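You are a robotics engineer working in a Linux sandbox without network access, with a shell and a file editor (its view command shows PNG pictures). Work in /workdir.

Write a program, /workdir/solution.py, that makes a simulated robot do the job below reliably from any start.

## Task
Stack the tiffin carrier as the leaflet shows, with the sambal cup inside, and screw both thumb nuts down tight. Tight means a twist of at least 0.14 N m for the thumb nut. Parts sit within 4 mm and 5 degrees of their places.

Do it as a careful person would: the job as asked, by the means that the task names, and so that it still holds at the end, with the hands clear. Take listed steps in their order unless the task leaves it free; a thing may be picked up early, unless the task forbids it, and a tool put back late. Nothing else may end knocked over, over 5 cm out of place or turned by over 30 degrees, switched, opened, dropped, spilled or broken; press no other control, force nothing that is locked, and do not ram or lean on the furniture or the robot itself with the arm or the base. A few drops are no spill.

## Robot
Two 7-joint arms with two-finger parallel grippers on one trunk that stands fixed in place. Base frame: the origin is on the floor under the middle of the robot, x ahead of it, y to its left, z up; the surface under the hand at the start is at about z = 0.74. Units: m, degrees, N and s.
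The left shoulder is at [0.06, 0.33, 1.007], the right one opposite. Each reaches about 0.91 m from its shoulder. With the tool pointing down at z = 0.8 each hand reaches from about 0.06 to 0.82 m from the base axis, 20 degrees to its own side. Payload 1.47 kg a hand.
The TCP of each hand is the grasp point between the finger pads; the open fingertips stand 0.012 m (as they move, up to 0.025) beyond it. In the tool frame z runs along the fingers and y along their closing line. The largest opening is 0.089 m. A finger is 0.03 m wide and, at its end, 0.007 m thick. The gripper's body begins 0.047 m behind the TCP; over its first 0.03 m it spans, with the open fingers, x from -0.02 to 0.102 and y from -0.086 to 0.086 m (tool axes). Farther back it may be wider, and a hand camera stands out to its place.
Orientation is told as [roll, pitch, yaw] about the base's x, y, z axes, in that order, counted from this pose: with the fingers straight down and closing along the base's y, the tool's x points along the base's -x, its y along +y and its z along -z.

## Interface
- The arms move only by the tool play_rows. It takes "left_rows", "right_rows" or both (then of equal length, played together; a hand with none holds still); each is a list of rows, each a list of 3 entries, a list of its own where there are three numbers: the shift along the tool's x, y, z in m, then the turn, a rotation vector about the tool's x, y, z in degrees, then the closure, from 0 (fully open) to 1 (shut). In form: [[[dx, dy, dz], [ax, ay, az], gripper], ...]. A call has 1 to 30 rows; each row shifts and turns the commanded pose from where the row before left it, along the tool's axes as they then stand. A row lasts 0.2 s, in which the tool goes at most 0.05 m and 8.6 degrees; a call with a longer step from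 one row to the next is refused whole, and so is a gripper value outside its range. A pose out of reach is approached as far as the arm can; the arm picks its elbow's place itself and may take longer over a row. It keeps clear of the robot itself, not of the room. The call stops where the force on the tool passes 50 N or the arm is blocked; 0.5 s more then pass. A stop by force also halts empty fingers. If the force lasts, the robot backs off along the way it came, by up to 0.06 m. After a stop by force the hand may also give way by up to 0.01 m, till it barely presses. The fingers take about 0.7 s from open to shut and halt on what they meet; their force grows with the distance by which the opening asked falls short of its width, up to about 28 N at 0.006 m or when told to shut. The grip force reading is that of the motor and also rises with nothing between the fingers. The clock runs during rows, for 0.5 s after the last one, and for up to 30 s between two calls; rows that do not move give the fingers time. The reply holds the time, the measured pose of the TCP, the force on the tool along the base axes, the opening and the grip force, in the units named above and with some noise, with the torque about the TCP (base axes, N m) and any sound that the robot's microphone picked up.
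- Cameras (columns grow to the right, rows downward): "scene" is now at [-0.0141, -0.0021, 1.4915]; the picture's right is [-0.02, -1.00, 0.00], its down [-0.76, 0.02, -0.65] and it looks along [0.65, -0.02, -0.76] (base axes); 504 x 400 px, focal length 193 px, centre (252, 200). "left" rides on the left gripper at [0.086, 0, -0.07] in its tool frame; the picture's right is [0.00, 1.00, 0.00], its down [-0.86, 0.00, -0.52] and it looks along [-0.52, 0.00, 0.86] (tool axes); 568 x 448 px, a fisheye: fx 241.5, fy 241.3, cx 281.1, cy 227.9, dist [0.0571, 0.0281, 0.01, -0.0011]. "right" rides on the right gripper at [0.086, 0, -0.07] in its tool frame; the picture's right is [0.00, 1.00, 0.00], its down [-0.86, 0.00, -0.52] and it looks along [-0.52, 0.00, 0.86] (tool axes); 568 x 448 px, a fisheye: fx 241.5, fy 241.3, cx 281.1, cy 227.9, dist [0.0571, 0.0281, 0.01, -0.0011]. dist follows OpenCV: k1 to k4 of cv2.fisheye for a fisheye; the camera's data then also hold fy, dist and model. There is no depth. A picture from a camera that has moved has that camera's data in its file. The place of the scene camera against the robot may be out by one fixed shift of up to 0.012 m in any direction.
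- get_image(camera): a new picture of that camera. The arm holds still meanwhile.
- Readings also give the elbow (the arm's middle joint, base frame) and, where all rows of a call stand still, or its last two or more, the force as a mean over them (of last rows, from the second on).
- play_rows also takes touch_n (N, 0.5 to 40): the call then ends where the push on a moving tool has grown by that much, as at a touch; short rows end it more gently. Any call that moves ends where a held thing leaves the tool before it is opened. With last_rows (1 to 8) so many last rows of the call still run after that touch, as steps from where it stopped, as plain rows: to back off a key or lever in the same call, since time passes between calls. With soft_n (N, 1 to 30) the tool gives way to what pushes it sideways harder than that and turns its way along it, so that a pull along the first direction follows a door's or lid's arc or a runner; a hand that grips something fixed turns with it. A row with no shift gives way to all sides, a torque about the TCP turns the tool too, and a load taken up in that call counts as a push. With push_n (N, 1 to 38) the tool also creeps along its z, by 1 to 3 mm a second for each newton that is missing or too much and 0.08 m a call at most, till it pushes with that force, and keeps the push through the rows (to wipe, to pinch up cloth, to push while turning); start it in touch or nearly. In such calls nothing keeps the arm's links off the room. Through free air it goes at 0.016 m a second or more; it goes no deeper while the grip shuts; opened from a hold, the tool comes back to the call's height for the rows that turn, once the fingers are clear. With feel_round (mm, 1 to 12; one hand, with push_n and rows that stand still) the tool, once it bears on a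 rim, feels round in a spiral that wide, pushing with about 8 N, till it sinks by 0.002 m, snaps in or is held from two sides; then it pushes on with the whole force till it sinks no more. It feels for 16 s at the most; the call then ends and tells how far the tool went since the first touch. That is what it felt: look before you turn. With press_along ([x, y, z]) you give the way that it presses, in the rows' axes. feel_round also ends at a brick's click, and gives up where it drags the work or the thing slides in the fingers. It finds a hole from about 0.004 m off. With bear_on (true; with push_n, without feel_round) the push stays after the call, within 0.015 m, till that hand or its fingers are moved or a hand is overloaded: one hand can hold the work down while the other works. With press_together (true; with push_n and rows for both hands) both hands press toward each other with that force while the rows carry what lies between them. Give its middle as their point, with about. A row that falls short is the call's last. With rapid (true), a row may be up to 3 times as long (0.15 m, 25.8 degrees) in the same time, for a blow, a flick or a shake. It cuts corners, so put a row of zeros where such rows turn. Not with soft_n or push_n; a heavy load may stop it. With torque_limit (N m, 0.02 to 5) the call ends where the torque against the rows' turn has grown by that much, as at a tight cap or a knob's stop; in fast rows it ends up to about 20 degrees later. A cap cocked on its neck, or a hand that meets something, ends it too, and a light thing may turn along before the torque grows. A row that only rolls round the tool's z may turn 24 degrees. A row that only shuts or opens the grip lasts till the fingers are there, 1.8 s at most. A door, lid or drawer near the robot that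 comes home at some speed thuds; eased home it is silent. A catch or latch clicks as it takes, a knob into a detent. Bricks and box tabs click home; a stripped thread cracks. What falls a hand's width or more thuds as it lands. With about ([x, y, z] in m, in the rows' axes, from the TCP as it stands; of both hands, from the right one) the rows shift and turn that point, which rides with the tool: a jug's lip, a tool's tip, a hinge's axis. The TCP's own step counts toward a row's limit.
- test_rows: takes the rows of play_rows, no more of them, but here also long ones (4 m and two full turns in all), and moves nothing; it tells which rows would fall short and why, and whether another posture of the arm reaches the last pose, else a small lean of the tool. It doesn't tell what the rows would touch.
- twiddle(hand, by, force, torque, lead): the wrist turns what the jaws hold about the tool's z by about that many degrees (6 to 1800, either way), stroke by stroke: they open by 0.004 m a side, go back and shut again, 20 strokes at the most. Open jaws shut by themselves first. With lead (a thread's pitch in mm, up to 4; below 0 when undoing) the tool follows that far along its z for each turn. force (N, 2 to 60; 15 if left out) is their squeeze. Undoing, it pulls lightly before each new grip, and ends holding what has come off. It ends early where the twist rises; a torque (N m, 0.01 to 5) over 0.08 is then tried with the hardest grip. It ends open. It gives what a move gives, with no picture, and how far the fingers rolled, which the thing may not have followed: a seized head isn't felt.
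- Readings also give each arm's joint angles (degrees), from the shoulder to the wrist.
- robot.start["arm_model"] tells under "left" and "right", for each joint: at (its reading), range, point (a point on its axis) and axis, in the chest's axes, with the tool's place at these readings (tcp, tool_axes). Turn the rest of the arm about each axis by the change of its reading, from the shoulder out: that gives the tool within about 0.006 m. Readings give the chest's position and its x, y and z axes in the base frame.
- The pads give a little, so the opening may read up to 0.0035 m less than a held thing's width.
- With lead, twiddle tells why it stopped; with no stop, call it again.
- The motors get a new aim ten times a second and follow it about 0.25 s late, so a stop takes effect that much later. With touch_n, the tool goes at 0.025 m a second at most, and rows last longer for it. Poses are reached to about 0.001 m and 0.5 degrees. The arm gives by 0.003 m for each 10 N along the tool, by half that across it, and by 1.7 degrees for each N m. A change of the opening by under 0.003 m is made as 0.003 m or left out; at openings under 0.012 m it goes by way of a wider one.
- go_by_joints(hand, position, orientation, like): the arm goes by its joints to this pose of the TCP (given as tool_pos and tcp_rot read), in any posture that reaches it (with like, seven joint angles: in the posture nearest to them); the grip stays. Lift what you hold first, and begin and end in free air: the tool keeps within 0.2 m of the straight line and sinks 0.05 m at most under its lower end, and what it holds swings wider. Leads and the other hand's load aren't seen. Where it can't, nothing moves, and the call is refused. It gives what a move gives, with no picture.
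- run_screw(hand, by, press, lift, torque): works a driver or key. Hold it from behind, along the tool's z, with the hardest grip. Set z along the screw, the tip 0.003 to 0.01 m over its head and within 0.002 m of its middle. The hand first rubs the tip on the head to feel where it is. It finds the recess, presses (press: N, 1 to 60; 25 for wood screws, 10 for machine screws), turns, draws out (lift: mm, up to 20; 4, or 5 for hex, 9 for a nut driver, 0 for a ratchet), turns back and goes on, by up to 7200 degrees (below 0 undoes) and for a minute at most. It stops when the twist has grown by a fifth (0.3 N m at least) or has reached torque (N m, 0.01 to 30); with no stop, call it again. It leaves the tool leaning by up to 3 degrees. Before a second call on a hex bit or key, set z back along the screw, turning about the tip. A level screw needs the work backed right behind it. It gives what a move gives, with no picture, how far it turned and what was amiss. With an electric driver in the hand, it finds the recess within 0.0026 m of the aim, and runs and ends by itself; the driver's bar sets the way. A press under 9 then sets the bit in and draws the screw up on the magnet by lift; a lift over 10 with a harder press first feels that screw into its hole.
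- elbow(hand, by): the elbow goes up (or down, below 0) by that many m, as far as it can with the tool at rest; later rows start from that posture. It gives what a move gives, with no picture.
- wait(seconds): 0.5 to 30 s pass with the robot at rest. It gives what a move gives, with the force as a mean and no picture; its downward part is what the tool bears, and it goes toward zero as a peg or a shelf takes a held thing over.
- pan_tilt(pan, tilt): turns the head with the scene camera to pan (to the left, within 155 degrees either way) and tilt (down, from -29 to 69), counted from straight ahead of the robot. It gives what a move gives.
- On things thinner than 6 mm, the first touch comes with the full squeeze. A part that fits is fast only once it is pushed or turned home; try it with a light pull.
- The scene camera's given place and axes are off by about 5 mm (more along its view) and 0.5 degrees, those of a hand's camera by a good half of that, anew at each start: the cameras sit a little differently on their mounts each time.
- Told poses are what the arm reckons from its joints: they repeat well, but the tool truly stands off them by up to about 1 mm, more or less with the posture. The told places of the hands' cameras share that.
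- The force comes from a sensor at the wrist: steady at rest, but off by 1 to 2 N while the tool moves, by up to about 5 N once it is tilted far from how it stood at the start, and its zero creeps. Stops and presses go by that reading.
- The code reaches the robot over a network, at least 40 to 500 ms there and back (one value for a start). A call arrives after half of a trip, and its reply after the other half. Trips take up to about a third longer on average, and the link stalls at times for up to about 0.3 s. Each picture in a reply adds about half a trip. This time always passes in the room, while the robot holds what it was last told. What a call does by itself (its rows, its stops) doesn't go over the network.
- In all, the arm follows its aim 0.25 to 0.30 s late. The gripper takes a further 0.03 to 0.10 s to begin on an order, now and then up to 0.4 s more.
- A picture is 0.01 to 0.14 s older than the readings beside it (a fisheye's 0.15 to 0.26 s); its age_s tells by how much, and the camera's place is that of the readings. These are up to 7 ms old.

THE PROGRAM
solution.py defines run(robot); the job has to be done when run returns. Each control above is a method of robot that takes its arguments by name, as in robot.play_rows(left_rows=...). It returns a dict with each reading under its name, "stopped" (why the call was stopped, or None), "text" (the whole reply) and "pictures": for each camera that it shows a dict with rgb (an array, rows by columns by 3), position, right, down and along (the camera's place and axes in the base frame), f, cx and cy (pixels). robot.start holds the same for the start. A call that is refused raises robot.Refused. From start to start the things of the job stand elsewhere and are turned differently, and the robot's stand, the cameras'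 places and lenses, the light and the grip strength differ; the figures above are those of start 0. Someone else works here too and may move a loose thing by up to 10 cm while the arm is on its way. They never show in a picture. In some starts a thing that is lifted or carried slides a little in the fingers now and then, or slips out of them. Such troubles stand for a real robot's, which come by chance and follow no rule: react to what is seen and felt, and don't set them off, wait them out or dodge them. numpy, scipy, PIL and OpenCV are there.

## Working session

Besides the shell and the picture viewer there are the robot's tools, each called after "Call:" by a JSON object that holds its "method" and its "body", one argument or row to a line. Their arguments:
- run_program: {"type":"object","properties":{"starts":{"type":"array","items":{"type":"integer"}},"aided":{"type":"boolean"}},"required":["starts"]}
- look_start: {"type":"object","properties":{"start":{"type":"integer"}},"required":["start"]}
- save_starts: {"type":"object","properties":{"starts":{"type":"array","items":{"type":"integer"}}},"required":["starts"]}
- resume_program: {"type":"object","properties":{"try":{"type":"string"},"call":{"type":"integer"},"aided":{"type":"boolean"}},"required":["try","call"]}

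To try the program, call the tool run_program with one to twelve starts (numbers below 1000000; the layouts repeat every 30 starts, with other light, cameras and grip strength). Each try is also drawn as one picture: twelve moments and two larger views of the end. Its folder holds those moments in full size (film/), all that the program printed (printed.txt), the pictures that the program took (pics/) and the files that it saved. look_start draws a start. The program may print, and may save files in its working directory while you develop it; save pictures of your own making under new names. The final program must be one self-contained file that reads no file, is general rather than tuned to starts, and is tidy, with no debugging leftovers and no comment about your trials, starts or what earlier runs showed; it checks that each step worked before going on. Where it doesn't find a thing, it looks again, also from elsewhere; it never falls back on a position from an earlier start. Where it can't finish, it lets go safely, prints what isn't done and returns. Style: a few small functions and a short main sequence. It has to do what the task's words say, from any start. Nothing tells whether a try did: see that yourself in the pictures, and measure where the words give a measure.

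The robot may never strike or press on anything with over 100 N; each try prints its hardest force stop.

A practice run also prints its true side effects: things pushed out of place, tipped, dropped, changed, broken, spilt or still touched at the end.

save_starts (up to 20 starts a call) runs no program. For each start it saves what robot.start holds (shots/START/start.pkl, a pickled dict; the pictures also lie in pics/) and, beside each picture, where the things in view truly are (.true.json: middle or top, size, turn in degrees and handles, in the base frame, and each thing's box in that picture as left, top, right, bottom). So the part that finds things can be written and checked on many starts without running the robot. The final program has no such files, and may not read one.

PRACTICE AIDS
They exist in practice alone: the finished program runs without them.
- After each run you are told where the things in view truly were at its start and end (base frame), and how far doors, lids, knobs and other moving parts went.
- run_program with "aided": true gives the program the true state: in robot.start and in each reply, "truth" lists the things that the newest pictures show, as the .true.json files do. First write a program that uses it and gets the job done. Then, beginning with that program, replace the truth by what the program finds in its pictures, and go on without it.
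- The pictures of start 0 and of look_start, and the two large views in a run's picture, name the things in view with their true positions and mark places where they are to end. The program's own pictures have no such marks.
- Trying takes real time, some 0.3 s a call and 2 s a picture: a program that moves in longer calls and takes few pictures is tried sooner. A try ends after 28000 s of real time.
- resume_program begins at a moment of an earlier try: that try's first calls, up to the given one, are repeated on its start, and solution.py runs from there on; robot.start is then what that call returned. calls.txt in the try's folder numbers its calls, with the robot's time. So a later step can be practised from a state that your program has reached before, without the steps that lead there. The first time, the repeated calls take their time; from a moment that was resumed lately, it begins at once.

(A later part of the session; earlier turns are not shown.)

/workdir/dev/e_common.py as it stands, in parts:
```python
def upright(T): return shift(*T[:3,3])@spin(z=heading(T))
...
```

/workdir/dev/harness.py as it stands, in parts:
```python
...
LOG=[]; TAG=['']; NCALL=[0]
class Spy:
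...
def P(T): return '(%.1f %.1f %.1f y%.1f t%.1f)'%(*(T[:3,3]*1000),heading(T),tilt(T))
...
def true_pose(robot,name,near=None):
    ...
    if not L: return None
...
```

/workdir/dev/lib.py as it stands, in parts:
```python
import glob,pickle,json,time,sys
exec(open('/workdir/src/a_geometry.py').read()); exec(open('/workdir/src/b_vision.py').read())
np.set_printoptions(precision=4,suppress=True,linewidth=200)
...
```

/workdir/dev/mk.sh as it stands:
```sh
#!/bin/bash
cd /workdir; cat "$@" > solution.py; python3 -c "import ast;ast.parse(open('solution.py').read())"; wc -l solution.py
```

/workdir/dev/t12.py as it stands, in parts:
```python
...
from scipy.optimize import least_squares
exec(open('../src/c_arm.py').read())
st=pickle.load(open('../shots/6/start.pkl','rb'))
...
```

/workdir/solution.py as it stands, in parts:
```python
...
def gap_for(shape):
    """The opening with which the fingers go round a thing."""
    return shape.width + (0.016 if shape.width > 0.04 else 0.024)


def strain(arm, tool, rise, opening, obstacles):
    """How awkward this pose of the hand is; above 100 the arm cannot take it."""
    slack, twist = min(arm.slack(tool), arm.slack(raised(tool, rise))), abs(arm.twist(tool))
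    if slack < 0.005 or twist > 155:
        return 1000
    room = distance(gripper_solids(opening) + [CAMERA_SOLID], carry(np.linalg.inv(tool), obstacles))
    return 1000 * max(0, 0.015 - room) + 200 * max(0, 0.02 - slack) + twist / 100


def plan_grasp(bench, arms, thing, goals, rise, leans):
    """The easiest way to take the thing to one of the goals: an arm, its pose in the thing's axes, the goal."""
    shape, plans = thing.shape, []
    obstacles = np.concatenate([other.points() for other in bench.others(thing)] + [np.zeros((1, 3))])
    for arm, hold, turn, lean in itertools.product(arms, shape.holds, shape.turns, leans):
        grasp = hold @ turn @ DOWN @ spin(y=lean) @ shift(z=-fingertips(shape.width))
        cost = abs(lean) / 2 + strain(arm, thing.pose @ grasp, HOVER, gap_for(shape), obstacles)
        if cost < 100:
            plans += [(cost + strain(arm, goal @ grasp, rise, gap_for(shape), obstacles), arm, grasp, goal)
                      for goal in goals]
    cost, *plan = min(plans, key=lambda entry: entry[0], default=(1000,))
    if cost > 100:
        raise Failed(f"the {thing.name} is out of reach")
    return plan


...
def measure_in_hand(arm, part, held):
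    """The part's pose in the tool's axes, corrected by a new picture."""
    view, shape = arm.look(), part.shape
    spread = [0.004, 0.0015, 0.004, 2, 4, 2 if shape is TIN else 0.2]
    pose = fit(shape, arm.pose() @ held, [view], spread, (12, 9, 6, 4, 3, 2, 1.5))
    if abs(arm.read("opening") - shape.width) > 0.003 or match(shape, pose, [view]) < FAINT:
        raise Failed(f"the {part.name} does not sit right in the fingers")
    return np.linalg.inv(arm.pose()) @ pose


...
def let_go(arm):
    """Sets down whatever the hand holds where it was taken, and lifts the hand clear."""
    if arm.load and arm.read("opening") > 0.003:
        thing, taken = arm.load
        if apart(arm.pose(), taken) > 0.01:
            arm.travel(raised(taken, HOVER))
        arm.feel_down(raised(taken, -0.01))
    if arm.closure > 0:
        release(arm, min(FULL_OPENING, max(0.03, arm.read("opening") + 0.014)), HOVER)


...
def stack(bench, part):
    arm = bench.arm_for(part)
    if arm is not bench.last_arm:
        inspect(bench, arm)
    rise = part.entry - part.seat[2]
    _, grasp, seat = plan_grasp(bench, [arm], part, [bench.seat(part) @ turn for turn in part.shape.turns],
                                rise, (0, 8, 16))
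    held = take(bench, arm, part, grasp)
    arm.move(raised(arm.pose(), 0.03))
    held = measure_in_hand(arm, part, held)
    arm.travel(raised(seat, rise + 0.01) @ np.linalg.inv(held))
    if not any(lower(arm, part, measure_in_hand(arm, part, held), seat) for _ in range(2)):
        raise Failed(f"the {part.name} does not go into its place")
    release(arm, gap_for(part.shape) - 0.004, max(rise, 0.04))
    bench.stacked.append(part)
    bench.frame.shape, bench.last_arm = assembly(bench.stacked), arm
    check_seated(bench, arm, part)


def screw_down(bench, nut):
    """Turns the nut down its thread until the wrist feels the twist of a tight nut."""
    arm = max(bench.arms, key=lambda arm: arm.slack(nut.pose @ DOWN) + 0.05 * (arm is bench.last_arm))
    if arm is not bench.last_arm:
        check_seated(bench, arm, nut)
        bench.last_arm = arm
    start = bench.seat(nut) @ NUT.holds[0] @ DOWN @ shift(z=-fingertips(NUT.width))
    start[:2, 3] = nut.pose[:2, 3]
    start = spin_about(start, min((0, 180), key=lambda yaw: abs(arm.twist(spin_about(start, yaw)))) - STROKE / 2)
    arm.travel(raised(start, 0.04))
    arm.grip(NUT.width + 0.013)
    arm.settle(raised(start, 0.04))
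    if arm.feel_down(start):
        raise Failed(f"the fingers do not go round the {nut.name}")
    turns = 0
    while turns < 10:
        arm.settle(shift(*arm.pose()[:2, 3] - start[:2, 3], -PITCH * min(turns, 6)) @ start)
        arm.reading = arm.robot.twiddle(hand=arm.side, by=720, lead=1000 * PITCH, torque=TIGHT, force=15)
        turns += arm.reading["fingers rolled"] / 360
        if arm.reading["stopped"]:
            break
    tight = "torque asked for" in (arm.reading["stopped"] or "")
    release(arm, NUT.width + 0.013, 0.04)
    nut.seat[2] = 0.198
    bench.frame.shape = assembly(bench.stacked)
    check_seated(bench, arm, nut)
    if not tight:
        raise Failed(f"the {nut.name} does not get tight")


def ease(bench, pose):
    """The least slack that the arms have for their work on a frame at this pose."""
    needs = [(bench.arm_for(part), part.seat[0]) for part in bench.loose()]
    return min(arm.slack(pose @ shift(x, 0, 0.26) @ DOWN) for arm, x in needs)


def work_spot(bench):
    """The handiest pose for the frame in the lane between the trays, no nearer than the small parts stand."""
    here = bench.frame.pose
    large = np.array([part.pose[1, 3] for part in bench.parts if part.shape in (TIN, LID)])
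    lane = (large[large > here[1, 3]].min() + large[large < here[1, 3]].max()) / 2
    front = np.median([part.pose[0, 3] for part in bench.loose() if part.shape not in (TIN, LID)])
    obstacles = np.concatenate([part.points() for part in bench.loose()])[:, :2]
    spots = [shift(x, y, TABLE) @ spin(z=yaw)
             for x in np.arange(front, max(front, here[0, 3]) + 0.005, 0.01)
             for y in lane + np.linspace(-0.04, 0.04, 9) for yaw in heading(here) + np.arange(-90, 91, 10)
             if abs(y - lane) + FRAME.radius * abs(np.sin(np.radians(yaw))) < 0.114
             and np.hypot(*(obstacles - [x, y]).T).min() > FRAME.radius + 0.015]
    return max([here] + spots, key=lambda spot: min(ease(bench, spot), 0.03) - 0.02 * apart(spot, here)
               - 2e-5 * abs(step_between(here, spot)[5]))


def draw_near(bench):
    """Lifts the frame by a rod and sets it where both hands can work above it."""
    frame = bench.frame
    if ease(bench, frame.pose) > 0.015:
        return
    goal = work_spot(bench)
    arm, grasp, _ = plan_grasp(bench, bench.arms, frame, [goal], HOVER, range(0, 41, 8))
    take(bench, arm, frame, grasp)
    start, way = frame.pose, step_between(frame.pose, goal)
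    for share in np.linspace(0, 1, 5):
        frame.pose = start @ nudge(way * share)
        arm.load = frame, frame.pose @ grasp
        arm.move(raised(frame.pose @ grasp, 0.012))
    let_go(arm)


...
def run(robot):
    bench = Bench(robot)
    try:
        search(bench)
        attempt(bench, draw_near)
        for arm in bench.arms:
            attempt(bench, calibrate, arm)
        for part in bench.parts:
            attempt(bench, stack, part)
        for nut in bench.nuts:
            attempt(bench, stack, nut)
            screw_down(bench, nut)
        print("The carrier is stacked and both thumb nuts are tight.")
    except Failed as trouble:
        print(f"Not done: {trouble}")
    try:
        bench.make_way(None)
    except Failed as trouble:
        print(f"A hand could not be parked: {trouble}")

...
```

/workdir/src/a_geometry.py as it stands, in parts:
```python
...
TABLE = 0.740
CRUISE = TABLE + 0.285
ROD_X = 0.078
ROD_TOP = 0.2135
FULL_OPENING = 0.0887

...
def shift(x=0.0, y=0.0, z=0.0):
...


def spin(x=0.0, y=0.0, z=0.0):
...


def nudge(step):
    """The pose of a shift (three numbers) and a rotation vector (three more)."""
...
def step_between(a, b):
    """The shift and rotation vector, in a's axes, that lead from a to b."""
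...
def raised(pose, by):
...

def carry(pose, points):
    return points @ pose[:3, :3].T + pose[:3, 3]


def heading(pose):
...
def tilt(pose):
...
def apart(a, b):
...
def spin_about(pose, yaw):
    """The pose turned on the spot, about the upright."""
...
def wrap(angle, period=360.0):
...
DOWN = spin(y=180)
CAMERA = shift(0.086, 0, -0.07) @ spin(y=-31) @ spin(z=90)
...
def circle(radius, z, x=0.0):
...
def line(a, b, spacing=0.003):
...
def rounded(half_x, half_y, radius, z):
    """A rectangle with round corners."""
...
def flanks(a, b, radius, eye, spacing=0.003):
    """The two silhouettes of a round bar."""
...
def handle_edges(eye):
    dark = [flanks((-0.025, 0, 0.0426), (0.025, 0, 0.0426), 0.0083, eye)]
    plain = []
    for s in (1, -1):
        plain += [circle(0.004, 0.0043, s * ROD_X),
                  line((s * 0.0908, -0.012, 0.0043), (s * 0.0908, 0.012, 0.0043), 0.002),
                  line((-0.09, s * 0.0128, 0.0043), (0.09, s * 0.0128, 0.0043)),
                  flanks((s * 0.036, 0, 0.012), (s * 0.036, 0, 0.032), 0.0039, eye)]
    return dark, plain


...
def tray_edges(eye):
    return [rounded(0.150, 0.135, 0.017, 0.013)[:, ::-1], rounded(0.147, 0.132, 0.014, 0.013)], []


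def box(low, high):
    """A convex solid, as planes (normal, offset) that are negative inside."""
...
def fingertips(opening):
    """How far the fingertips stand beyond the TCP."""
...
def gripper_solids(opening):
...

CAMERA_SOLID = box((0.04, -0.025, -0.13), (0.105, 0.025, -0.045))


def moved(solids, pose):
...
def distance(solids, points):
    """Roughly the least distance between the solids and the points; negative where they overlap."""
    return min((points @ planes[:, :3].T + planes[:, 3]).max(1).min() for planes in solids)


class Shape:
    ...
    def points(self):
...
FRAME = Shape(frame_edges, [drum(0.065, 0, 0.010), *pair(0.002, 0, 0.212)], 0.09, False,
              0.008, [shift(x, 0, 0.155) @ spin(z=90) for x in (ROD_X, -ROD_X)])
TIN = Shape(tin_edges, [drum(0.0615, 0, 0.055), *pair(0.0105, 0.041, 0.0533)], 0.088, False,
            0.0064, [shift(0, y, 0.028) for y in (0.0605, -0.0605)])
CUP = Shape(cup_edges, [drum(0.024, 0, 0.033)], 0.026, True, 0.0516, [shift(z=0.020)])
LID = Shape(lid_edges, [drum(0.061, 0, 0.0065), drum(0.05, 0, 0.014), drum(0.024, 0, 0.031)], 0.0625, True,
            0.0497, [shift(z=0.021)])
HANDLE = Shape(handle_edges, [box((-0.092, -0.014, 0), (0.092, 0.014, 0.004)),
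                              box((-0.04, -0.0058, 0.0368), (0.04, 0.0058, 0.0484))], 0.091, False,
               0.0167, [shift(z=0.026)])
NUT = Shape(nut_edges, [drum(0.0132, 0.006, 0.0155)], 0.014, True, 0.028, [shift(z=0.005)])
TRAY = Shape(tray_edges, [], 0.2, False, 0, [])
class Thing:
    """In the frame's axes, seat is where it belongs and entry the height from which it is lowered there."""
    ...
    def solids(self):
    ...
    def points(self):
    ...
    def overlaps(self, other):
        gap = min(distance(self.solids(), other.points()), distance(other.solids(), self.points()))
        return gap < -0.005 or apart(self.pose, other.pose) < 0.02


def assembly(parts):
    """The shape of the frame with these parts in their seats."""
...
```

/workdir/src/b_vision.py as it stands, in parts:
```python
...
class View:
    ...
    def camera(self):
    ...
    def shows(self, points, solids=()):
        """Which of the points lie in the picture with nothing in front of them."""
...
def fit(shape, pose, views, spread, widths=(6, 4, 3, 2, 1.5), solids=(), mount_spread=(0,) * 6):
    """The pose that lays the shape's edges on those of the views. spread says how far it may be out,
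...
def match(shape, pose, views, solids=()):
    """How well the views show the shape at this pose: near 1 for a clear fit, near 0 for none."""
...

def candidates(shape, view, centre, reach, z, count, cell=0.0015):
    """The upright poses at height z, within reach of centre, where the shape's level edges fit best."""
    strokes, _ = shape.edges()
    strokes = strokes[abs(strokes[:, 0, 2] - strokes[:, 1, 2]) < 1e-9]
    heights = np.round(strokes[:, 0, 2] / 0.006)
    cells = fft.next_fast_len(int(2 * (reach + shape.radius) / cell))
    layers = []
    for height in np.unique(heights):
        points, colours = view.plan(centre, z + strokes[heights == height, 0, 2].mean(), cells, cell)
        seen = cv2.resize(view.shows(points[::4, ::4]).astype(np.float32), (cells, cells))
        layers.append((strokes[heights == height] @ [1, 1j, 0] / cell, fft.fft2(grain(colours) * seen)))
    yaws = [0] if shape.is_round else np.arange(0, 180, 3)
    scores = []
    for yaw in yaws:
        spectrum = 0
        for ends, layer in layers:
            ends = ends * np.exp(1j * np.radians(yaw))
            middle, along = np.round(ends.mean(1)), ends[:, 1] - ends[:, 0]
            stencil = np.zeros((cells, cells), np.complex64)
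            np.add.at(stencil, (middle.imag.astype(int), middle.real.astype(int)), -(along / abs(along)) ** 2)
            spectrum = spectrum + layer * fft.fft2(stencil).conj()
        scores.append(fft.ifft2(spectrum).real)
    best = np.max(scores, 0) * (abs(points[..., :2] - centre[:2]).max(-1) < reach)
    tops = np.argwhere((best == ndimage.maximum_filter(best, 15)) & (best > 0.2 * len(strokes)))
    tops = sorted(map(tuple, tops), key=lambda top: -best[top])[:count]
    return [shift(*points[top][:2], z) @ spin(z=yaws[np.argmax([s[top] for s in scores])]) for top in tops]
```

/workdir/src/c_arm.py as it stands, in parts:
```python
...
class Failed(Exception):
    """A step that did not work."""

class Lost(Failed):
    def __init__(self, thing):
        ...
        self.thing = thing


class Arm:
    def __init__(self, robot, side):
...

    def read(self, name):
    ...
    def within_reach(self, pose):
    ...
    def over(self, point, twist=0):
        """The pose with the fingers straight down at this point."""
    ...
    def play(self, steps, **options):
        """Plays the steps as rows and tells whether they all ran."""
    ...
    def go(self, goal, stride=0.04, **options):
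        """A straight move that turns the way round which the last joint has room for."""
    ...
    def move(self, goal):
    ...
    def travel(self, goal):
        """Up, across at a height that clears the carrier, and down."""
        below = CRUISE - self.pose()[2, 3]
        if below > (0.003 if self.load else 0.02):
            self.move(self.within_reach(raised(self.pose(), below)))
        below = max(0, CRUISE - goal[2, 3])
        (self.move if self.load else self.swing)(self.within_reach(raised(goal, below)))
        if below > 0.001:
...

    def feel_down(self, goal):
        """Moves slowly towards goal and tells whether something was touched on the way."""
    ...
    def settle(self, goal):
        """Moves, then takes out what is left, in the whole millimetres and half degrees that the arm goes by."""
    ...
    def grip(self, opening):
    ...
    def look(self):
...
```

View /workdir/view/a.png

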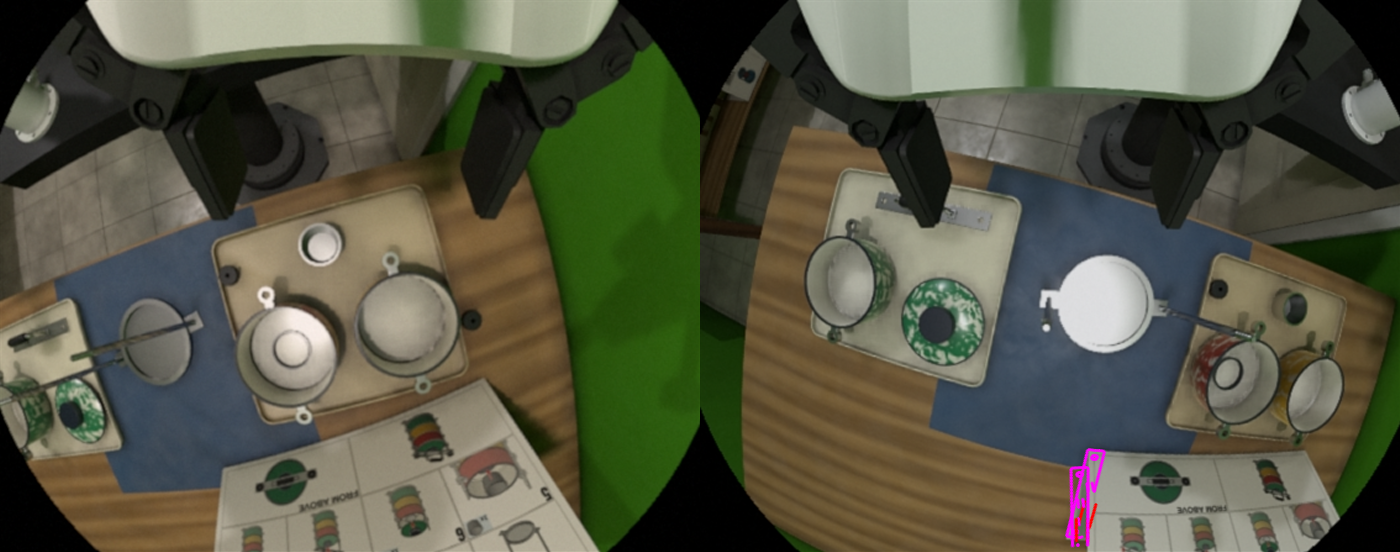

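```bash
cd /workdir && python3 - <<'EOF'
s=open('src/a_geometry.py').read()
s=s.replace("dark = [flanks((-0.025, 0, 0.0426), (0.025, 0, 0.0426), 0.0083, eye)]","dark = [flanks((-0.025, 0, 0.0426), (0.025, 0, 0.0426), 0.0083, eye, 0.0012)]")
s=s.replace("line((-0.09, s * 0.0128, 0.0043), (0.09, s * 0.0128, 0.0043)),","line((-0.09, s * 0.0128, 0.0043), (0.09, s * 0.0128, 0.0043), 0.005),")
s=s.replace("[shift(x, 0, 0.155) @ spin(z=90) for x in (ROD_X, -ROD_X)]","[shift(ROD_X, 0, 0.155) @ spin(z=yaw) for yaw in (90, -90)]")
s=s.replace("True, 0.028, [shift(z=0.005)])","True,\n            0.028, [shift(x, 0, z) for z in (0.005, 0.0115) for x in (0, 0.005, -0.005)])")
s=s.replace("return min((points @ planes[:, :3].T + planes[:, 3]).max(1).min() for planes in solids)","return min(((points @ planes[:, :3].T + planes[:, 3]).max(1).min() for planes in solids), default=1.0)")
s=s.replace("return gap < -0.005 or apart(self.pose, other.pose) < 0.02","return gap < -0.005 or self.shape is other.shape and apart(self.pose, other.pose) < self.shape.radius")
s=s.replace('''CAMERA_SOLID = box((0.04, -0.025, -0.13), (0.105, 0.025, -0.045))
''','''def hand_solids(opening):
    """The room that the hand needs for a grip: gripper, camera and the gap between the fingers."""
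    return gripper_solids(opening) + [box((0.04, -0.025, -0.13), (0.105, 0.025, -0.045)),
                                      box((-0.017, -opening / 2, 0), (0.017, opening / 2, fingertips(opening) + 0.002))]
''')
s=s.replace("ROD_TOP = 0.2135\n","TRAY_HALF = (0.150, 0.135)\nTRAY_FLOOR = 0.004\n")
s=s.replace("return [rounded(0.150, 0.135, 0.017, 0.013)[:, ::-1], rounded(0.147, 0.132, 0.014, 0.013)], []",
 "x, y = TRAY_HALF\n    return [rounded(x, y, 0.017, 0.013)[:, ::-1], rounded(x - 0.003, y - 0.003, 0.014, 0.013)], []")
s=s.replace('''def carry(pose''','''def upright(pose, z):
    return shift(*pose[:2, 3], z) @ spin(z=heading(pose))


def carry(pose''')
open('src/a_geometry.py','w').write(s)

s=open('src/b_vision.py').read()
s=s.replace('''def candidates(''','''def best_fit(shape, starts, views, spread, widths=(12, 9, 6, 4, 3, 2, 1.5), solids=()):
    """The score and pose of the best of the fits from several starts."""
    poses = [fit(shape, start, views, spread, widths, solids) for start in starts]
    return max(((match(shape, pose, views, solids), pose) for pose in poses), key=lambda entry: entry[0],
               default=(0, None))


def candidates(''')
open('src/b_vision.py','w').write(s)

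s=open('src/c_arm.py').read()
a=s.index('class Lost'); b=s.index('class Arm')
s=s[:a]+s[b:]
open('src/c_arm.py','w').write(s)
EOF
cat > src/d_find.py <<'EOF'

# ---------------------------------------------------------------- finding

CLEAR, FAINT = 0.42, 0.28
LOOKOUTS = [(0.54, 0.20), (0.62, 0.10), (0.48, 0.26), (0.62, 0.25)]
ROUGH = (6, 4, 3, 2, 1.5)


class Bench:
    """The arms, the things, and the parts that are on the frame so far."""

    def __init__(self, robot):
        self.arms = [Arm(robot, "left"), Arm(robot, "right")]
        self.frame = Thing("frame", FRAME)
        self.trays = [Thing("tray", TRAY), Thing("tray", TRAY)]
        self.parts = [Thing("green tin", TIN, (0, 0, 0.005), 0.178),
                      Thing("yellow tin", TIN, (0, 0, 0.057), 0.178),
                      Thing("red tin", TIN, (0, 0, 0.109), 0.178),
                      Thing("sambal cup", CUP, (0, 0, 0.117), 0.175),
                      Thing("lid", LID, (0, 0, 0.161), 0.185),
                      Thing("handle", HANDLE, (0, 0, 0.1927), 0.220)]
        self.nuts = [Thing("first thumb nut", NUT, (ROD_X, 0, 0.204), 0.219),
                     Thing("second thumb nut", NUT, (-ROD_X, 0, 0.204), 0.219)]
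        self.stacked, self.measured_by, self.lookouts = [], None, itertools.cycle(LOOKOUTS)

    def loose(self):
        return [part for part in self.parts + self.nuts if part not in self.stacked]

    def others(self, thing):
        things = [self.frame] + self.trays + self.loose()
        return [other for other in things if other is not thing and other.pose is not None]

    def solids_round(self, thing):
        return [planes for other in self.others(thing) for planes in other.solids()]

    def seat(self, part):
        return self.frame.pose @ shift(*part.seat)

    def arm_for(self, thing):
        return self.arms[int(thing.pose[1, 3] < self.frame.pose[1, 3])]

    def make_way(self, arm):
        """Parks the other arm beside the frame."""
        lane = 0 if self.frame.pose is None else self.frame.pose[1, 3]
        for other in self.arms:
            _, y, z = other.pose()[:3, 3]
            if other is not arm and ((y - lane) * other.sign < 0.28 or z < CRUISE - 0.01):
                other.travel(other.over((0.48, lane + 0.30 * other.sign, CRUISE + 0.025)))


def standing(shape):
    """How far out a first guess at a standing thing's pose may be."""
    return [0.004, 0.004, 0.002, 0, 0, 0 if shape.is_round else 3]


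def sightings(shape, view, centre):
    """The scores and poses of all that looks like the shape standing on the table."""
    for start in candidates(shape, view, centre, 0.33, TABLE + 0.002, 7):
        score, pose = best_fit(shape, [start], [view], standing(shape), ROUGH)
        yield score * min(1, view.shows(carry(pose, shape.points())).mean() / 0.8), shape, pose


def allot(bench, things, seen, least):
    """Gives the clearest sightings to the things, the large ones first, so that no two overlap."""
    for thing in things:
        thing.pose = None
    for score, shape, pose in sorted(seen, key=lambda entry: (entry[1].radius > 0.05, entry[0]), reverse=True):
        thing = next((thing for thing in things if thing.shape is shape and thing.pose is None), None)
        if thing and score > least:
            thing.pose = pose
            if any(thing.overlaps(other) for other in bench.others(thing)):
                thing.pose = None


def wall_hue(bench, tin, views):
    """The hue of a tin's wall, in which the most colourful spots count most."""
    wall = np.concatenate([circle(0.0618, z)[:, 0] for z in (0.02, 0.028, 0.036, 0.044)])
    colours = np.concatenate([view.colours(carry(tin.pose, wall), bench.solids_round(None)) for view in views])
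    tints = colours @ np.exp(2j * np.pi * np.arange(3) / 3) / (colours.max(1) + 1)
    return np.angle((tints * abs(tints) ** 2).sum(), deg=True)


def search(bench, wanted):
    """Looks down with both hands, from one place after another, until the things and the trays are found."""
    things, views, seen = wanted + bench.trays, [], []
    for least in np.linspace(CLEAR + 0.08, CLEAR - 0.04, len(LOOKOUTS)):
        x, y = next(bench.lookouts)
        for arm in bench.arms:
            bench.make_way(arm)
            arm.travel(arm.over((x, y * arm.sign, TABLE + 0.41)) @ spin(y=22) @ shift(*-CAMERA[:3, 3]))
            views.append(arm.look())
            for shape in {thing.shape for thing in things}:
                seen += sightings(shape, views[-1], (0.62, 0.2 * arm.sign))
        allot(bench, things, seen, least)
        if all(thing.pose is not None for thing in things):
            break
    missing = [thing.name for thing in wanted if thing.pose is None]
    if missing:
        raise Failed("cannot find the " + ", ".join(missing))
    tins = [thing for thing in wanted if thing.shape is TIN]
    greenest_first = sorted(tins, key=lambda tin: -wall_hue(bench, tin, views))
    for tin, pose in zip(tins, [tin.pose for tin in greenest_first]):
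        tin.pose = pose


def recognise(bench, thing, view, reach=0.02, least=CLEAR):
    """Corrects the pose of a standing thing from the view; it has to show near where it was."""
    shape = thing.shape
    starts = candidates(shape, view, thing.pose[:2, 3], reach, TABLE + 0.002, 3)
    score, pose = best_fit(shape, starts, [view], standing(shape), ROUGH, bench.solids_round(thing))
    if score < least:
        raise Failed(f"the {thing.name} is not where it was seen")
    turn = 0 if shape.is_round else wrap(heading(pose) - heading(thing.pose), 180)
    thing.pose = shift(*pose[:3, 3]) @ spin(z=heading(thing.pose) + turn)


def stand_on_ground(bench, part, view):
    """Measures the nearest tray, and the part again at the height of what it stands on."""
    trays = [tray for tray in bench.trays if tray.pose is not None]
    if not trays:
        return
    tray = min(trays, key=lambda tray: apart(tray.pose, part.pose))
    tray.pose = fit(TRAY, upright(tray.pose, TABLE), [view], [0.004, 0.004, 0, 0, 0, 1], (9, 6, 4, 3, 2),
                    bench.solids_round(tray))
    inside = (abs(step_between(tray.pose, part.pose)[:2]) < TRAY_HALF).all()
    pose = upright(part.pose, TABLE + TRAY_FLOOR * inside)
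    if part.shape.is_round:
        pose = spin_about(pose, wrap(heading(tray.pose) - heading(pose), 30))
    part.pose = fit(part.shape, pose, [view], np.multiply(standing(part.shape), [1, 1, 0, 0, 0, 1]), ROUGH,
                    bench.solids_round(part))


def look_round(bench, arm, twists):
    bench.make_way(arm)
    if abs(twists[-1] - arm.twist(arm.pose())) < abs(twists[0] - arm.twist(arm.pose())):
        twists = twists[::-1]
    views = []
    for twist in twists:
        pose = arm.within_reach(arm.over((*bench.frame.pose[:2, 3], TABLE + 0.27), twist))
        (arm.move if views else arm.travel)(pose)
        views.append(arm.look())
    return views


def calibrate(bench, arm):
    """Works out how the camera really sits on the hand, from three views of the frame."""
    frame, views, places = bench.frame, look_round(bench, arm, (-90, 0, 90)), []
    for view in views:
        recognise(bench, frame, view, 0.04, FAINT)
        places.append(fit(FRAME, frame.pose, [view], [0.005, 0.005, 0.006, 0, 0, 3])[:3, 3] - [0, 0, TABLE])
    causes = np.concatenate([np.c_[np.eye(3)[:, :2], -view.camera()[:3, :3]] for view in views])
    x, y, *offset = np.linalg.lstsq(causes, np.concatenate(places), rcond=None)[0]
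    arm.mount[:3] += offset
    frame.pose = fit(FRAME, shift(x, y, TABLE) @ spin(z=heading(frame.pose)), views,
                     [0.004, 0.004, 0.0005, 0, 0, 2], (10, 8, 6, 5, 4, 3, 2, 1.5), mount_spread=[0.003] * 3 + [0.5] * 3)
    if match(FRAME, frame.pose, views) < CLEAR:
        arm.mount[:] = 0
        raise Failed("the views of the frame do not agree")
    bench.measured_by = arm


def inspect(bench, arm, newcomers=()):
    """Measures the carrier, which may or may not bear the newcomers, as a whole and then by its rods."""
    frame, views = bench.frame, look_round(bench, arm, (-45, 45))
    starts = [upright(frame.pose, TABLE) @ spin(z=yaw) for yaw in (0, -5, 5, -10, 10)]
    shape = assembly(bench.stacked + list(newcomers))
    score, pose = best_fit(shape, starts, views, [0.005, 0.005, 0, 0, 0, 3])
    if score < CLEAR and newcomers:
        score, pose = max((score, pose), best_fit(frame.shape, starts, views, [0.005, 0.005, 0, 0, 0, 3]),
                          key=lambda entry: entry[0])
    if score < FAINT:
        raise Failed("the carrier is not where it was seen")
    frame.pose = fit(FRAME, pose, views, [0.001, 0.001, 0, 0, 0, 0.7], (3, 2, 1.5, 1.5), moved(shape.solids, pose))
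    bench.measured_by = arm
    return views


def sits(bench, arm, part):
    """Whether the part shows in its seat; if so, its pose is taken from there."""
    views = inspect(bench, arm, [part] * (part not in bench.stacked))
    seat = bench.seat(part)
    spread = [0.003, 0.003, 0.004, 2, 2, 0 if part.shape.is_round else 2]
    score, pose = best_fit(part.shape, [seat], views, spread, ROUGH)
    seated = score > CLEAR and np.linalg.norm(step_between(seat, pose)[:3]) < 0.004 and tilt(pose) < 4
    if seated:
        part.pose = pose
    return seated
EOF
cat > src/e_task.py <<'EOF'

# ---------------------------------------------------------------- handling

HOVER = 0.06
TRIES = 5
TIGHT = 0.25
PITCH = 0.001
STROKE = 120
NUT_DOWN = 0.198


def gap_for(shape):
    """The opening with which the fingers go round a thing."""
    return shape.width + (0.016 if shape.width > 0.02 else 0.024)


def grasp_at(shape, hold, lean=0):
    """The tool's pose in the thing's axes."""
    return hold @ DOWN @ spin(y=lean) @ shift(z=-fingertips(shape.width))


def holds_it(arm, shape):
    return -0.003 < arm.read("opening") - shape.width < 0.0015


def strain(arm, tool, rise, opening, obstacles):
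    """How awkward this pose of the hand is; above 100 the arm cannot take it."""
    slack, twist = min(arm.slack(tool), arm.slack(raised(tool, rise))), abs(arm.twist(tool))
    if slack < 0.005 or twist > 155:
        return 1000
    near = obstacles[np.linalg.norm(obstacles - tool[:3, 3], axis=1) < 0.2]
    room = distance(hand_solids(opening), carry(np.linalg.inv(tool), near)) if len(near) else 1
    return 1000 * max(0, 0.015 - room) + 200 * max(0, 0.02 - slack) + twist / 100


def plan_grasp(bench, arms, thing, goals, rise, leans):
    """The easiest way to take the thing to one of the goals: an arm, its pose in the thing's axes, the goal."""
    shape, starts, best = thing.shape, [], (100, None)
    obstacles = np.concatenate([other.points() for other in bench.others(thing)])
    for arm, turn, hold, lean in itertools.product(arms, shape.turns, shape.holds, leans):
        grasp = grasp_at(shape, turn @ hold, lean)
        cost = lean / 2 + 400 * shape.is_round * np.linalg.norm(hold - shape.holds[0])
        starts.append((cost + strain(arm, thing.pose @ grasp, HOVER, gap_for(shape), obstacles), arm, grasp))
    for (cost, arm, grasp), goal in itertools.product(sorted(starts, key=lambda entry: entry[0]), goals):
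        if cost < best[0]:
            cost += strain(arm, goal @ grasp, rise, gap_for(shape), obstacles)
            best = min(best, (cost, (arm, grasp, goal)), key=lambda entry: entry[0])
    if best[1] is None:
        raise Failed(f"the {thing.name} is out of reach")
    return best[1]


def look_again(bench, arm, thing):
    view = arm.look()
    recognise(bench, thing, view)
    if thing is not bench.frame:
        stand_on_ground(bench, thing, view)


def take(bench, arms, thing, *wishes):
    """Looks at the thing from above and from close by, and grips it; returns the plan of the grasp."""
    arm, grasp, _ = plan_grasp(bench, arms, thing, *wishes)
    bench.make_way(arm)
    arm.travel(raised(thing.pose @ grasp, CRUISE - (thing.pose @ grasp)[2, 3]))
    look_again(bench, arm, thing)
    _, grasp, goal = plan_grasp(bench, [arm], thing, *wishes)
    arm.travel(raised(thing.pose @ grasp, HOVER))
    look_again(bench, arm, thing)
    arm.grip(gap_for(thing.shape))
    arm.settle(raised(thing.pose @ grasp, 0.04))
    if arm.feel_down(thing.pose @ grasp):
        raise Failed(f"the fingers do not go round the {thing.name}")
    arm.grip(0)
    if not holds_it(arm, thing.shape):
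        raise Failed(f"the fingers do not close on the {thing.name}")
    arm.load = arm.pose()
    return arm, grasp, goal


def measure_in_hand(arm, part, held):
    """The part's pose in the tool's axes, from a new picture: it may have slid in the fingers."""
    view, shape, tool = arm.look(), part.shape, arm.pose()
    spread = [0.004, 0.004, 0.004, 1, 1, 0] if shape.is_round else [0.004, 0.002, 0.004, 2, 6, 3]
    slides = [tool @ shift(x, 0, z) @ held for x in (0, -0.005, 0.005) for z in (0, 0.006)]
    score, pose = best_fit(shape, slides, [view], spread)
    if shape is TIN:
        score, pose = best_fit(shape, [pose @ spin(z=yaw) for yaw in range(-15, 16, 3)], [view], spread, ROUGH)
    if not holds_it(arm, shape) or score < FAINT or abs(step_between(tool @ held, pose)[3:5]).max() > 12:
        raise Failed(f"the {part.name} does not sit right in the fingers")
    return np.linalg.inv(tool) @ pose


def release(arm, opening, rise):
    arm.load = None
    arm.grip(opening)
    arm.go(arm.within_reach(raised(arm.pose(), rise)), stride=0.02)
    arm.grip(FULL_OPENING)


def let_go(arm):
    """Sets down whatever the hand holds where it was taken, and lifts the hand clear."""
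    if arm.load is not None and arm.read("opening") > 0.003:
        if apart(arm.pose(), arm.load) > 0.01:
            arm.travel(raised(arm.load, HOVER))
        arm.feel_down(raised(arm.load, -0.01))
    if arm.closure > 0:
        release(arm, min(FULL_OPENING, max(0.03, arm.read("opening") + 0.012)), HOVER)


def lower(arm, part, held, seat, feeling):
    """Lowers the held part by touch and tells whether it reached its seat; if not, lifts it out again."""
    def too_high():
        return (arm.pose() @ held)[2, 3] - seat[2, 3]

    goal, rise = seat @ np.linalg.inv(held), part.entry - part.seat[2]
    arm.settle(raised(goal, rise))
    arm.feel_down(raised(goal, -0.006))
    if feeling and too_high() > 0.0035 and holds_it(arm, part.shape):
        arm.play([np.zeros(6)] * 5, push_n=6, feel_round=4, press_along=(-arm.pose()[2, :3]).tolist())
        if too_high() > 0.002:
            arm.feel_down(raised(arm.pose(), -too_high() - 0.006))
    if too_high() < 0.0035:
        return True
    arm.move(raised(arm.pose(), rise + 0.008 - too_high()))
    return False


def put_on(bench, arm, part):
    """Carries the part from the table to its seat."""
    if arm is not bench.measured_by:
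        inspect(bench, arm)
    rise, seats = part.entry - part.seat[2], [bench.seat(part) @ turn for turn in part.shape.turns]
    _, _, seat = take(bench, [arm], part, seats, rise, (0, 8, 16))
    gripped = np.linalg.inv(arm.pose()) @ part.pose
    arm.move(raised(arm.pose(), 0.03))
    arm.travel(raised(seat, rise + 0.01) @ np.linalg.inv(measure_in_hand(arm, part, gripped)))
    for feeling in [False, False] if part.shape is TIN else [part.shape is NUT, True, True]:
        if lower(arm, part, measure_in_hand(arm, part, gripped), seat, feeling):
            return release(arm, gap_for(part.shape) - 0.004, max(rise, 0.04))
    raise Failed(f"the {part.name} does not go into its place")


def tried(bench, step, *arguments):
    """Runs a step and tells whether it worked; if not, the hands let go safely."""
    try:
        step(bench, *arguments)
        return True
    except Failed as trouble:
        print(f"Trouble: {trouble}")
        for arm in bench.arms:
            let_go(arm)
        return False


def stack(bench, part):
    for _ in range(TRIES):
        arm = bench.arm_for(part)
        tried(bench, put_on, arm, part)
        if sits(bench, arm, part):
            bench.stacked.append(part)
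            bench.frame.shape = assembly(bench.stacked)
            return
        search(bench, bench.loose())
    raise Failed(f"the {part.name} is not on the carrier")


def turn_nut(bench, arm, nut):
    """Turns the nut down its thread until the wrist feels the twist of a tight nut."""
    grasp = shift(*nut.pose[:2, 3] - bench.seat(nut)[:2, 3]) @ bench.seat(nut) @ grasp_at(NUT, NUT.holds[0])
    across = min((spin_about(grasp, yaw) for yaw in (0, 180)), key=lambda pose: abs(arm.twist(pose)))
    start, turns = spin_about(across, -STROKE / 2), 0
    arm.travel(raised(start, 0.04))
    arm.grip(NUT.width + 0.013)
    arm.settle(raised(start, 0.04))
    if arm.feel_down(start):
        raise Failed(f"the fingers do not go round the {nut.name}")
    while turns < 10:
        arm.reading = arm.robot.twiddle(hand=arm.side, by=6 * STROKE, lead=1000 * PITCH, torque=TIGHT, force=15)
        turns += max(arm.reading["fingers rolled"] / 360, 1)
        if arm.reading["stopped"]:
            break
        arm.settle(shift(*arm.pose()[:2, 3] - start[:2, 3], max(-PITCH * turns, NUT_DOWN - nut.seat[2])) @ start)
    if "torque asked for" not in (arm.reading["stopped"] or ""):
        raise Failed(f"the {nut.name} does not get tight")
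    release(arm, NUT.width + 0.013, 0.04)


def screw_down(bench, nut):
    arm = max(bench.arms, key=lambda arm: arm.slack(nut.pose @ DOWN) + 0.05 * (arm is bench.measured_by))
    if arm is not bench.measured_by:
        sits(bench, arm, nut)
    for _ in range(3):
        tight = tried(bench, turn_nut, arm, nut)
        nut.seat[2] = NUT_DOWN
        bench.frame.shape = assembly(bench.stacked)
        if sits(bench, arm, nut) and tight:
            return
    raise Failed(f"the {nut.name} is not screwed down")


def ease(bench, pose):
    """The least slack that the arms have for their work on a frame at this pose."""
    needs = [(bench.arm_for(part), part.seat[0]) for part in bench.loose()]
    return min(arm.slack(pose @ shift(x, 0, 0.26) @ DOWN) for arm, x in needs)


def work_spot(bench):
    """The handiest pose for the frame in the lane between the trays, no nearer than the small parts stand."""
    here = bench.frame.pose
    large = np.array([part.pose[1, 3] for part in bench.parts if part.shape in (TIN, LID)])
    lane = (large[large > here[1, 3]].min() + large[large < here[1, 3]].max()) / 2
    front = np.median([part.pose[0, 3] for part in bench.loose() if part.shape not in (TIN, LID)])
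    obstacles = np.concatenate([part.points() for part in bench.loose()])[:, :2]
    spots = [shift(x, y, here[2, 3]) @ spin(z=yaw)
             for x in np.arange(front, max(front, here[0, 3]) + 0.005, 0.01)
             for y in lane + np.linspace(-0.04, 0.04, 9) for yaw in heading(here) + np.arange(-90, 91, 10)
             if abs(y - lane) + FRAME.radius * abs(np.sin(np.radians(yaw))) < 0.114
             and np.hypot(*(obstacles - [x, y]).T).min() > FRAME.radius + 0.015]
    return max([here] + spots, key=lambda spot: min(ease(bench, spot), 0.03) - 0.02 * apart(spot, here)
               - 2e-5 * abs(step_between(here, spot)[5]))


def draw_near(bench):
    """Lifts the frame by a rod and sets it where both hands can work above it."""
    frame = bench.frame
    arm, grasp, goal = take(bench, bench.arms, frame, [work_spot(bench)], HOVER, range(0, 41, 8))
    start, way = frame.pose, step_between(frame.pose, goal) * [1, 1, 0, 0, 0, 1]
    for share in np.linspace(0, 1, 5):
        frame.pose = start @ nudge(way * share)
        arm.load = frame.pose @ grasp
        arm.move(raised(arm.load, 0.012))
    let_go(arm)


def prepare(bench):
    search(bench, [bench.frame] + bench.loose())
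    if ease(bench, bench.frame.pose) < 0.015:
        draw_near(bench)
    for arm in bench.arms:
        calibrate(bench, arm)
    if ease(bench, bench.frame.pose) < 0.006:
        raise Failed("the frame stands too far away")


def run(robot):
    bench = Bench(robot)
    try:
        if not any(tried(bench, prepare) for _ in range(3)):
            raise Failed("the parts are not ready to be stacked")
        for part in bench.parts:
            stack(bench, part)
        for nut in bench.nuts:
            stack(bench, nut)
            screw_down(bench, nut)
        print("The carrier is stacked and both thumb nuts are tight.")
    except Failed as trouble:
        print(f"Not done: {trouble}")
    tried(bench, Bench.make_way, None)
EOF
python3 - <<'EOF'
s=open('/workdir/src/c_arm.py').read()
s=s.replace("0.003 if self.load else 0.02","0.02 if self.load is None else 0.003").replace("(self.move if self.load else self.swing)","(self.swing if self.load is None else self.move)")
open('/workdir/src/c_arm.py','w').write(s)
s=open('/workdir/src/b_vision.py').read()
s=s.replace("abs(points[..., :2] - centre[:2])","abs(points[..., :2] - centre)")
open('/workdir/src/b_vision.py','w').write(s)
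EOF
cat > dev/tail.py <<'EOF'
NAMES={'frame':'carrier frame','green tin':'green','yellow tin':'yellow','red tin':'red','sambal cup':'sambal','lid':'tiffin lid','handle':'carrying','first thumb nut':'thumb','second thumb nut':'thumb','tray':('beige','cream')}
DEV=open('dev.txt','w'); SPY=[None]
def say(*a): _print('#%d'%NCALL[0],*a,file=DEV,flush=True)
def err(th,pose=None):
    pose=th.pose if pose is None else pose
    T=true_pose(SPY[0],NAMES[th.name],pose) if pose is not None else None
    if T is None: return ''
    return 'err(%.1f %.1f %.1f y%.1f)'%(*((pose-T)[:3,3]*1000),0 if th.shape.is_round else wrap(heading(pose)-heading(T),180))
def wrapfn(name,after,before=None):
    f=globals()[name]
    def g(*a,**k):
        if before: before(*a)
        r=f(*a,**k); after(r,*a); return r
    g.__name__=name; globals()[name]=g
LASTM=[]
def ms(): m=list(LASTM); LASTM.clear(); return m[-4:]
def settag(t): TAG[0]=t
MM=[1e3,1e3,1e3,1,1,1]
wrapfn('best_fit',lambda r,*a: LASTM.append(round(float(r[0]),2)))
wrapfn('look_again',lambda r,b,a,th: say(' see',th.name,LOG[-1],P(th.pose),err(th),ms()))
wrapfn('calibrate',lambda r,b,a: say('cal',a.side,(a.mount*MM).round(2),P(b.frame.pose),err(b.frame),ms()),lambda *a:settag('cal'))
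wrapfn('inspect',lambda r,b,a,*x: say(' inspect',LOG[-1],a.side,P(b.frame.pose),err(b.frame),ms()),lambda *a:settag('insp'))
wrapfn('search',lambda r,b,*a: [say(' found',th.name,P(th.pose),err(th)) for th in b.others(None)]+ms(),lambda *a:settag('search'))
wrapfn('wall_hue',lambda r,b,t,v: say(' hue %.0f'%r,P(t.pose)))
wrapfn('take',lambda r,b,a,th,*x: say(' took',th.name,r[0].side,P(r[1]),r[0].read('opening')),lambda *a:settag('take'))
wrapfn('measure_in_hand',lambda r,a,p,h: say(' inhand',LOG[-1],(step_between(h,r)*MM).round(1),err(p,a.pose()@r),ms()),lambda *a:settag('hand'))
wrapfn('lower',lambda r,a,p,h,s,f: say(' lower',r,(step_between(s,a.pose()@h)*MM).round(1),a.read('wrist_force')))
wrapfn('sits',lambda r,b,a,p: say('sits',r,p.name,(step_between(b.seat(p),p.pose)*MM).round(1) if r else '',ms(),'t',a.reading['time']))
_print=print
def print(*a,**k):
    if 'file' not in k: say('!!',*a,ms())
    _print(*a,**k)
_run=run
def run(robot):
    SPY[0]=Spy(robot)
    try: _run(SPY[0])
    except Exception:
        import traceback; say(traceback.format_exc()); raise
EOF
dev/mk.sh src/*.py dev/harness.py dev/tail.py; python3 -m pyflakes solution.py 2>&1 | head
```

```text
1090 solution.py
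python3.13: No module named pyflakes
```

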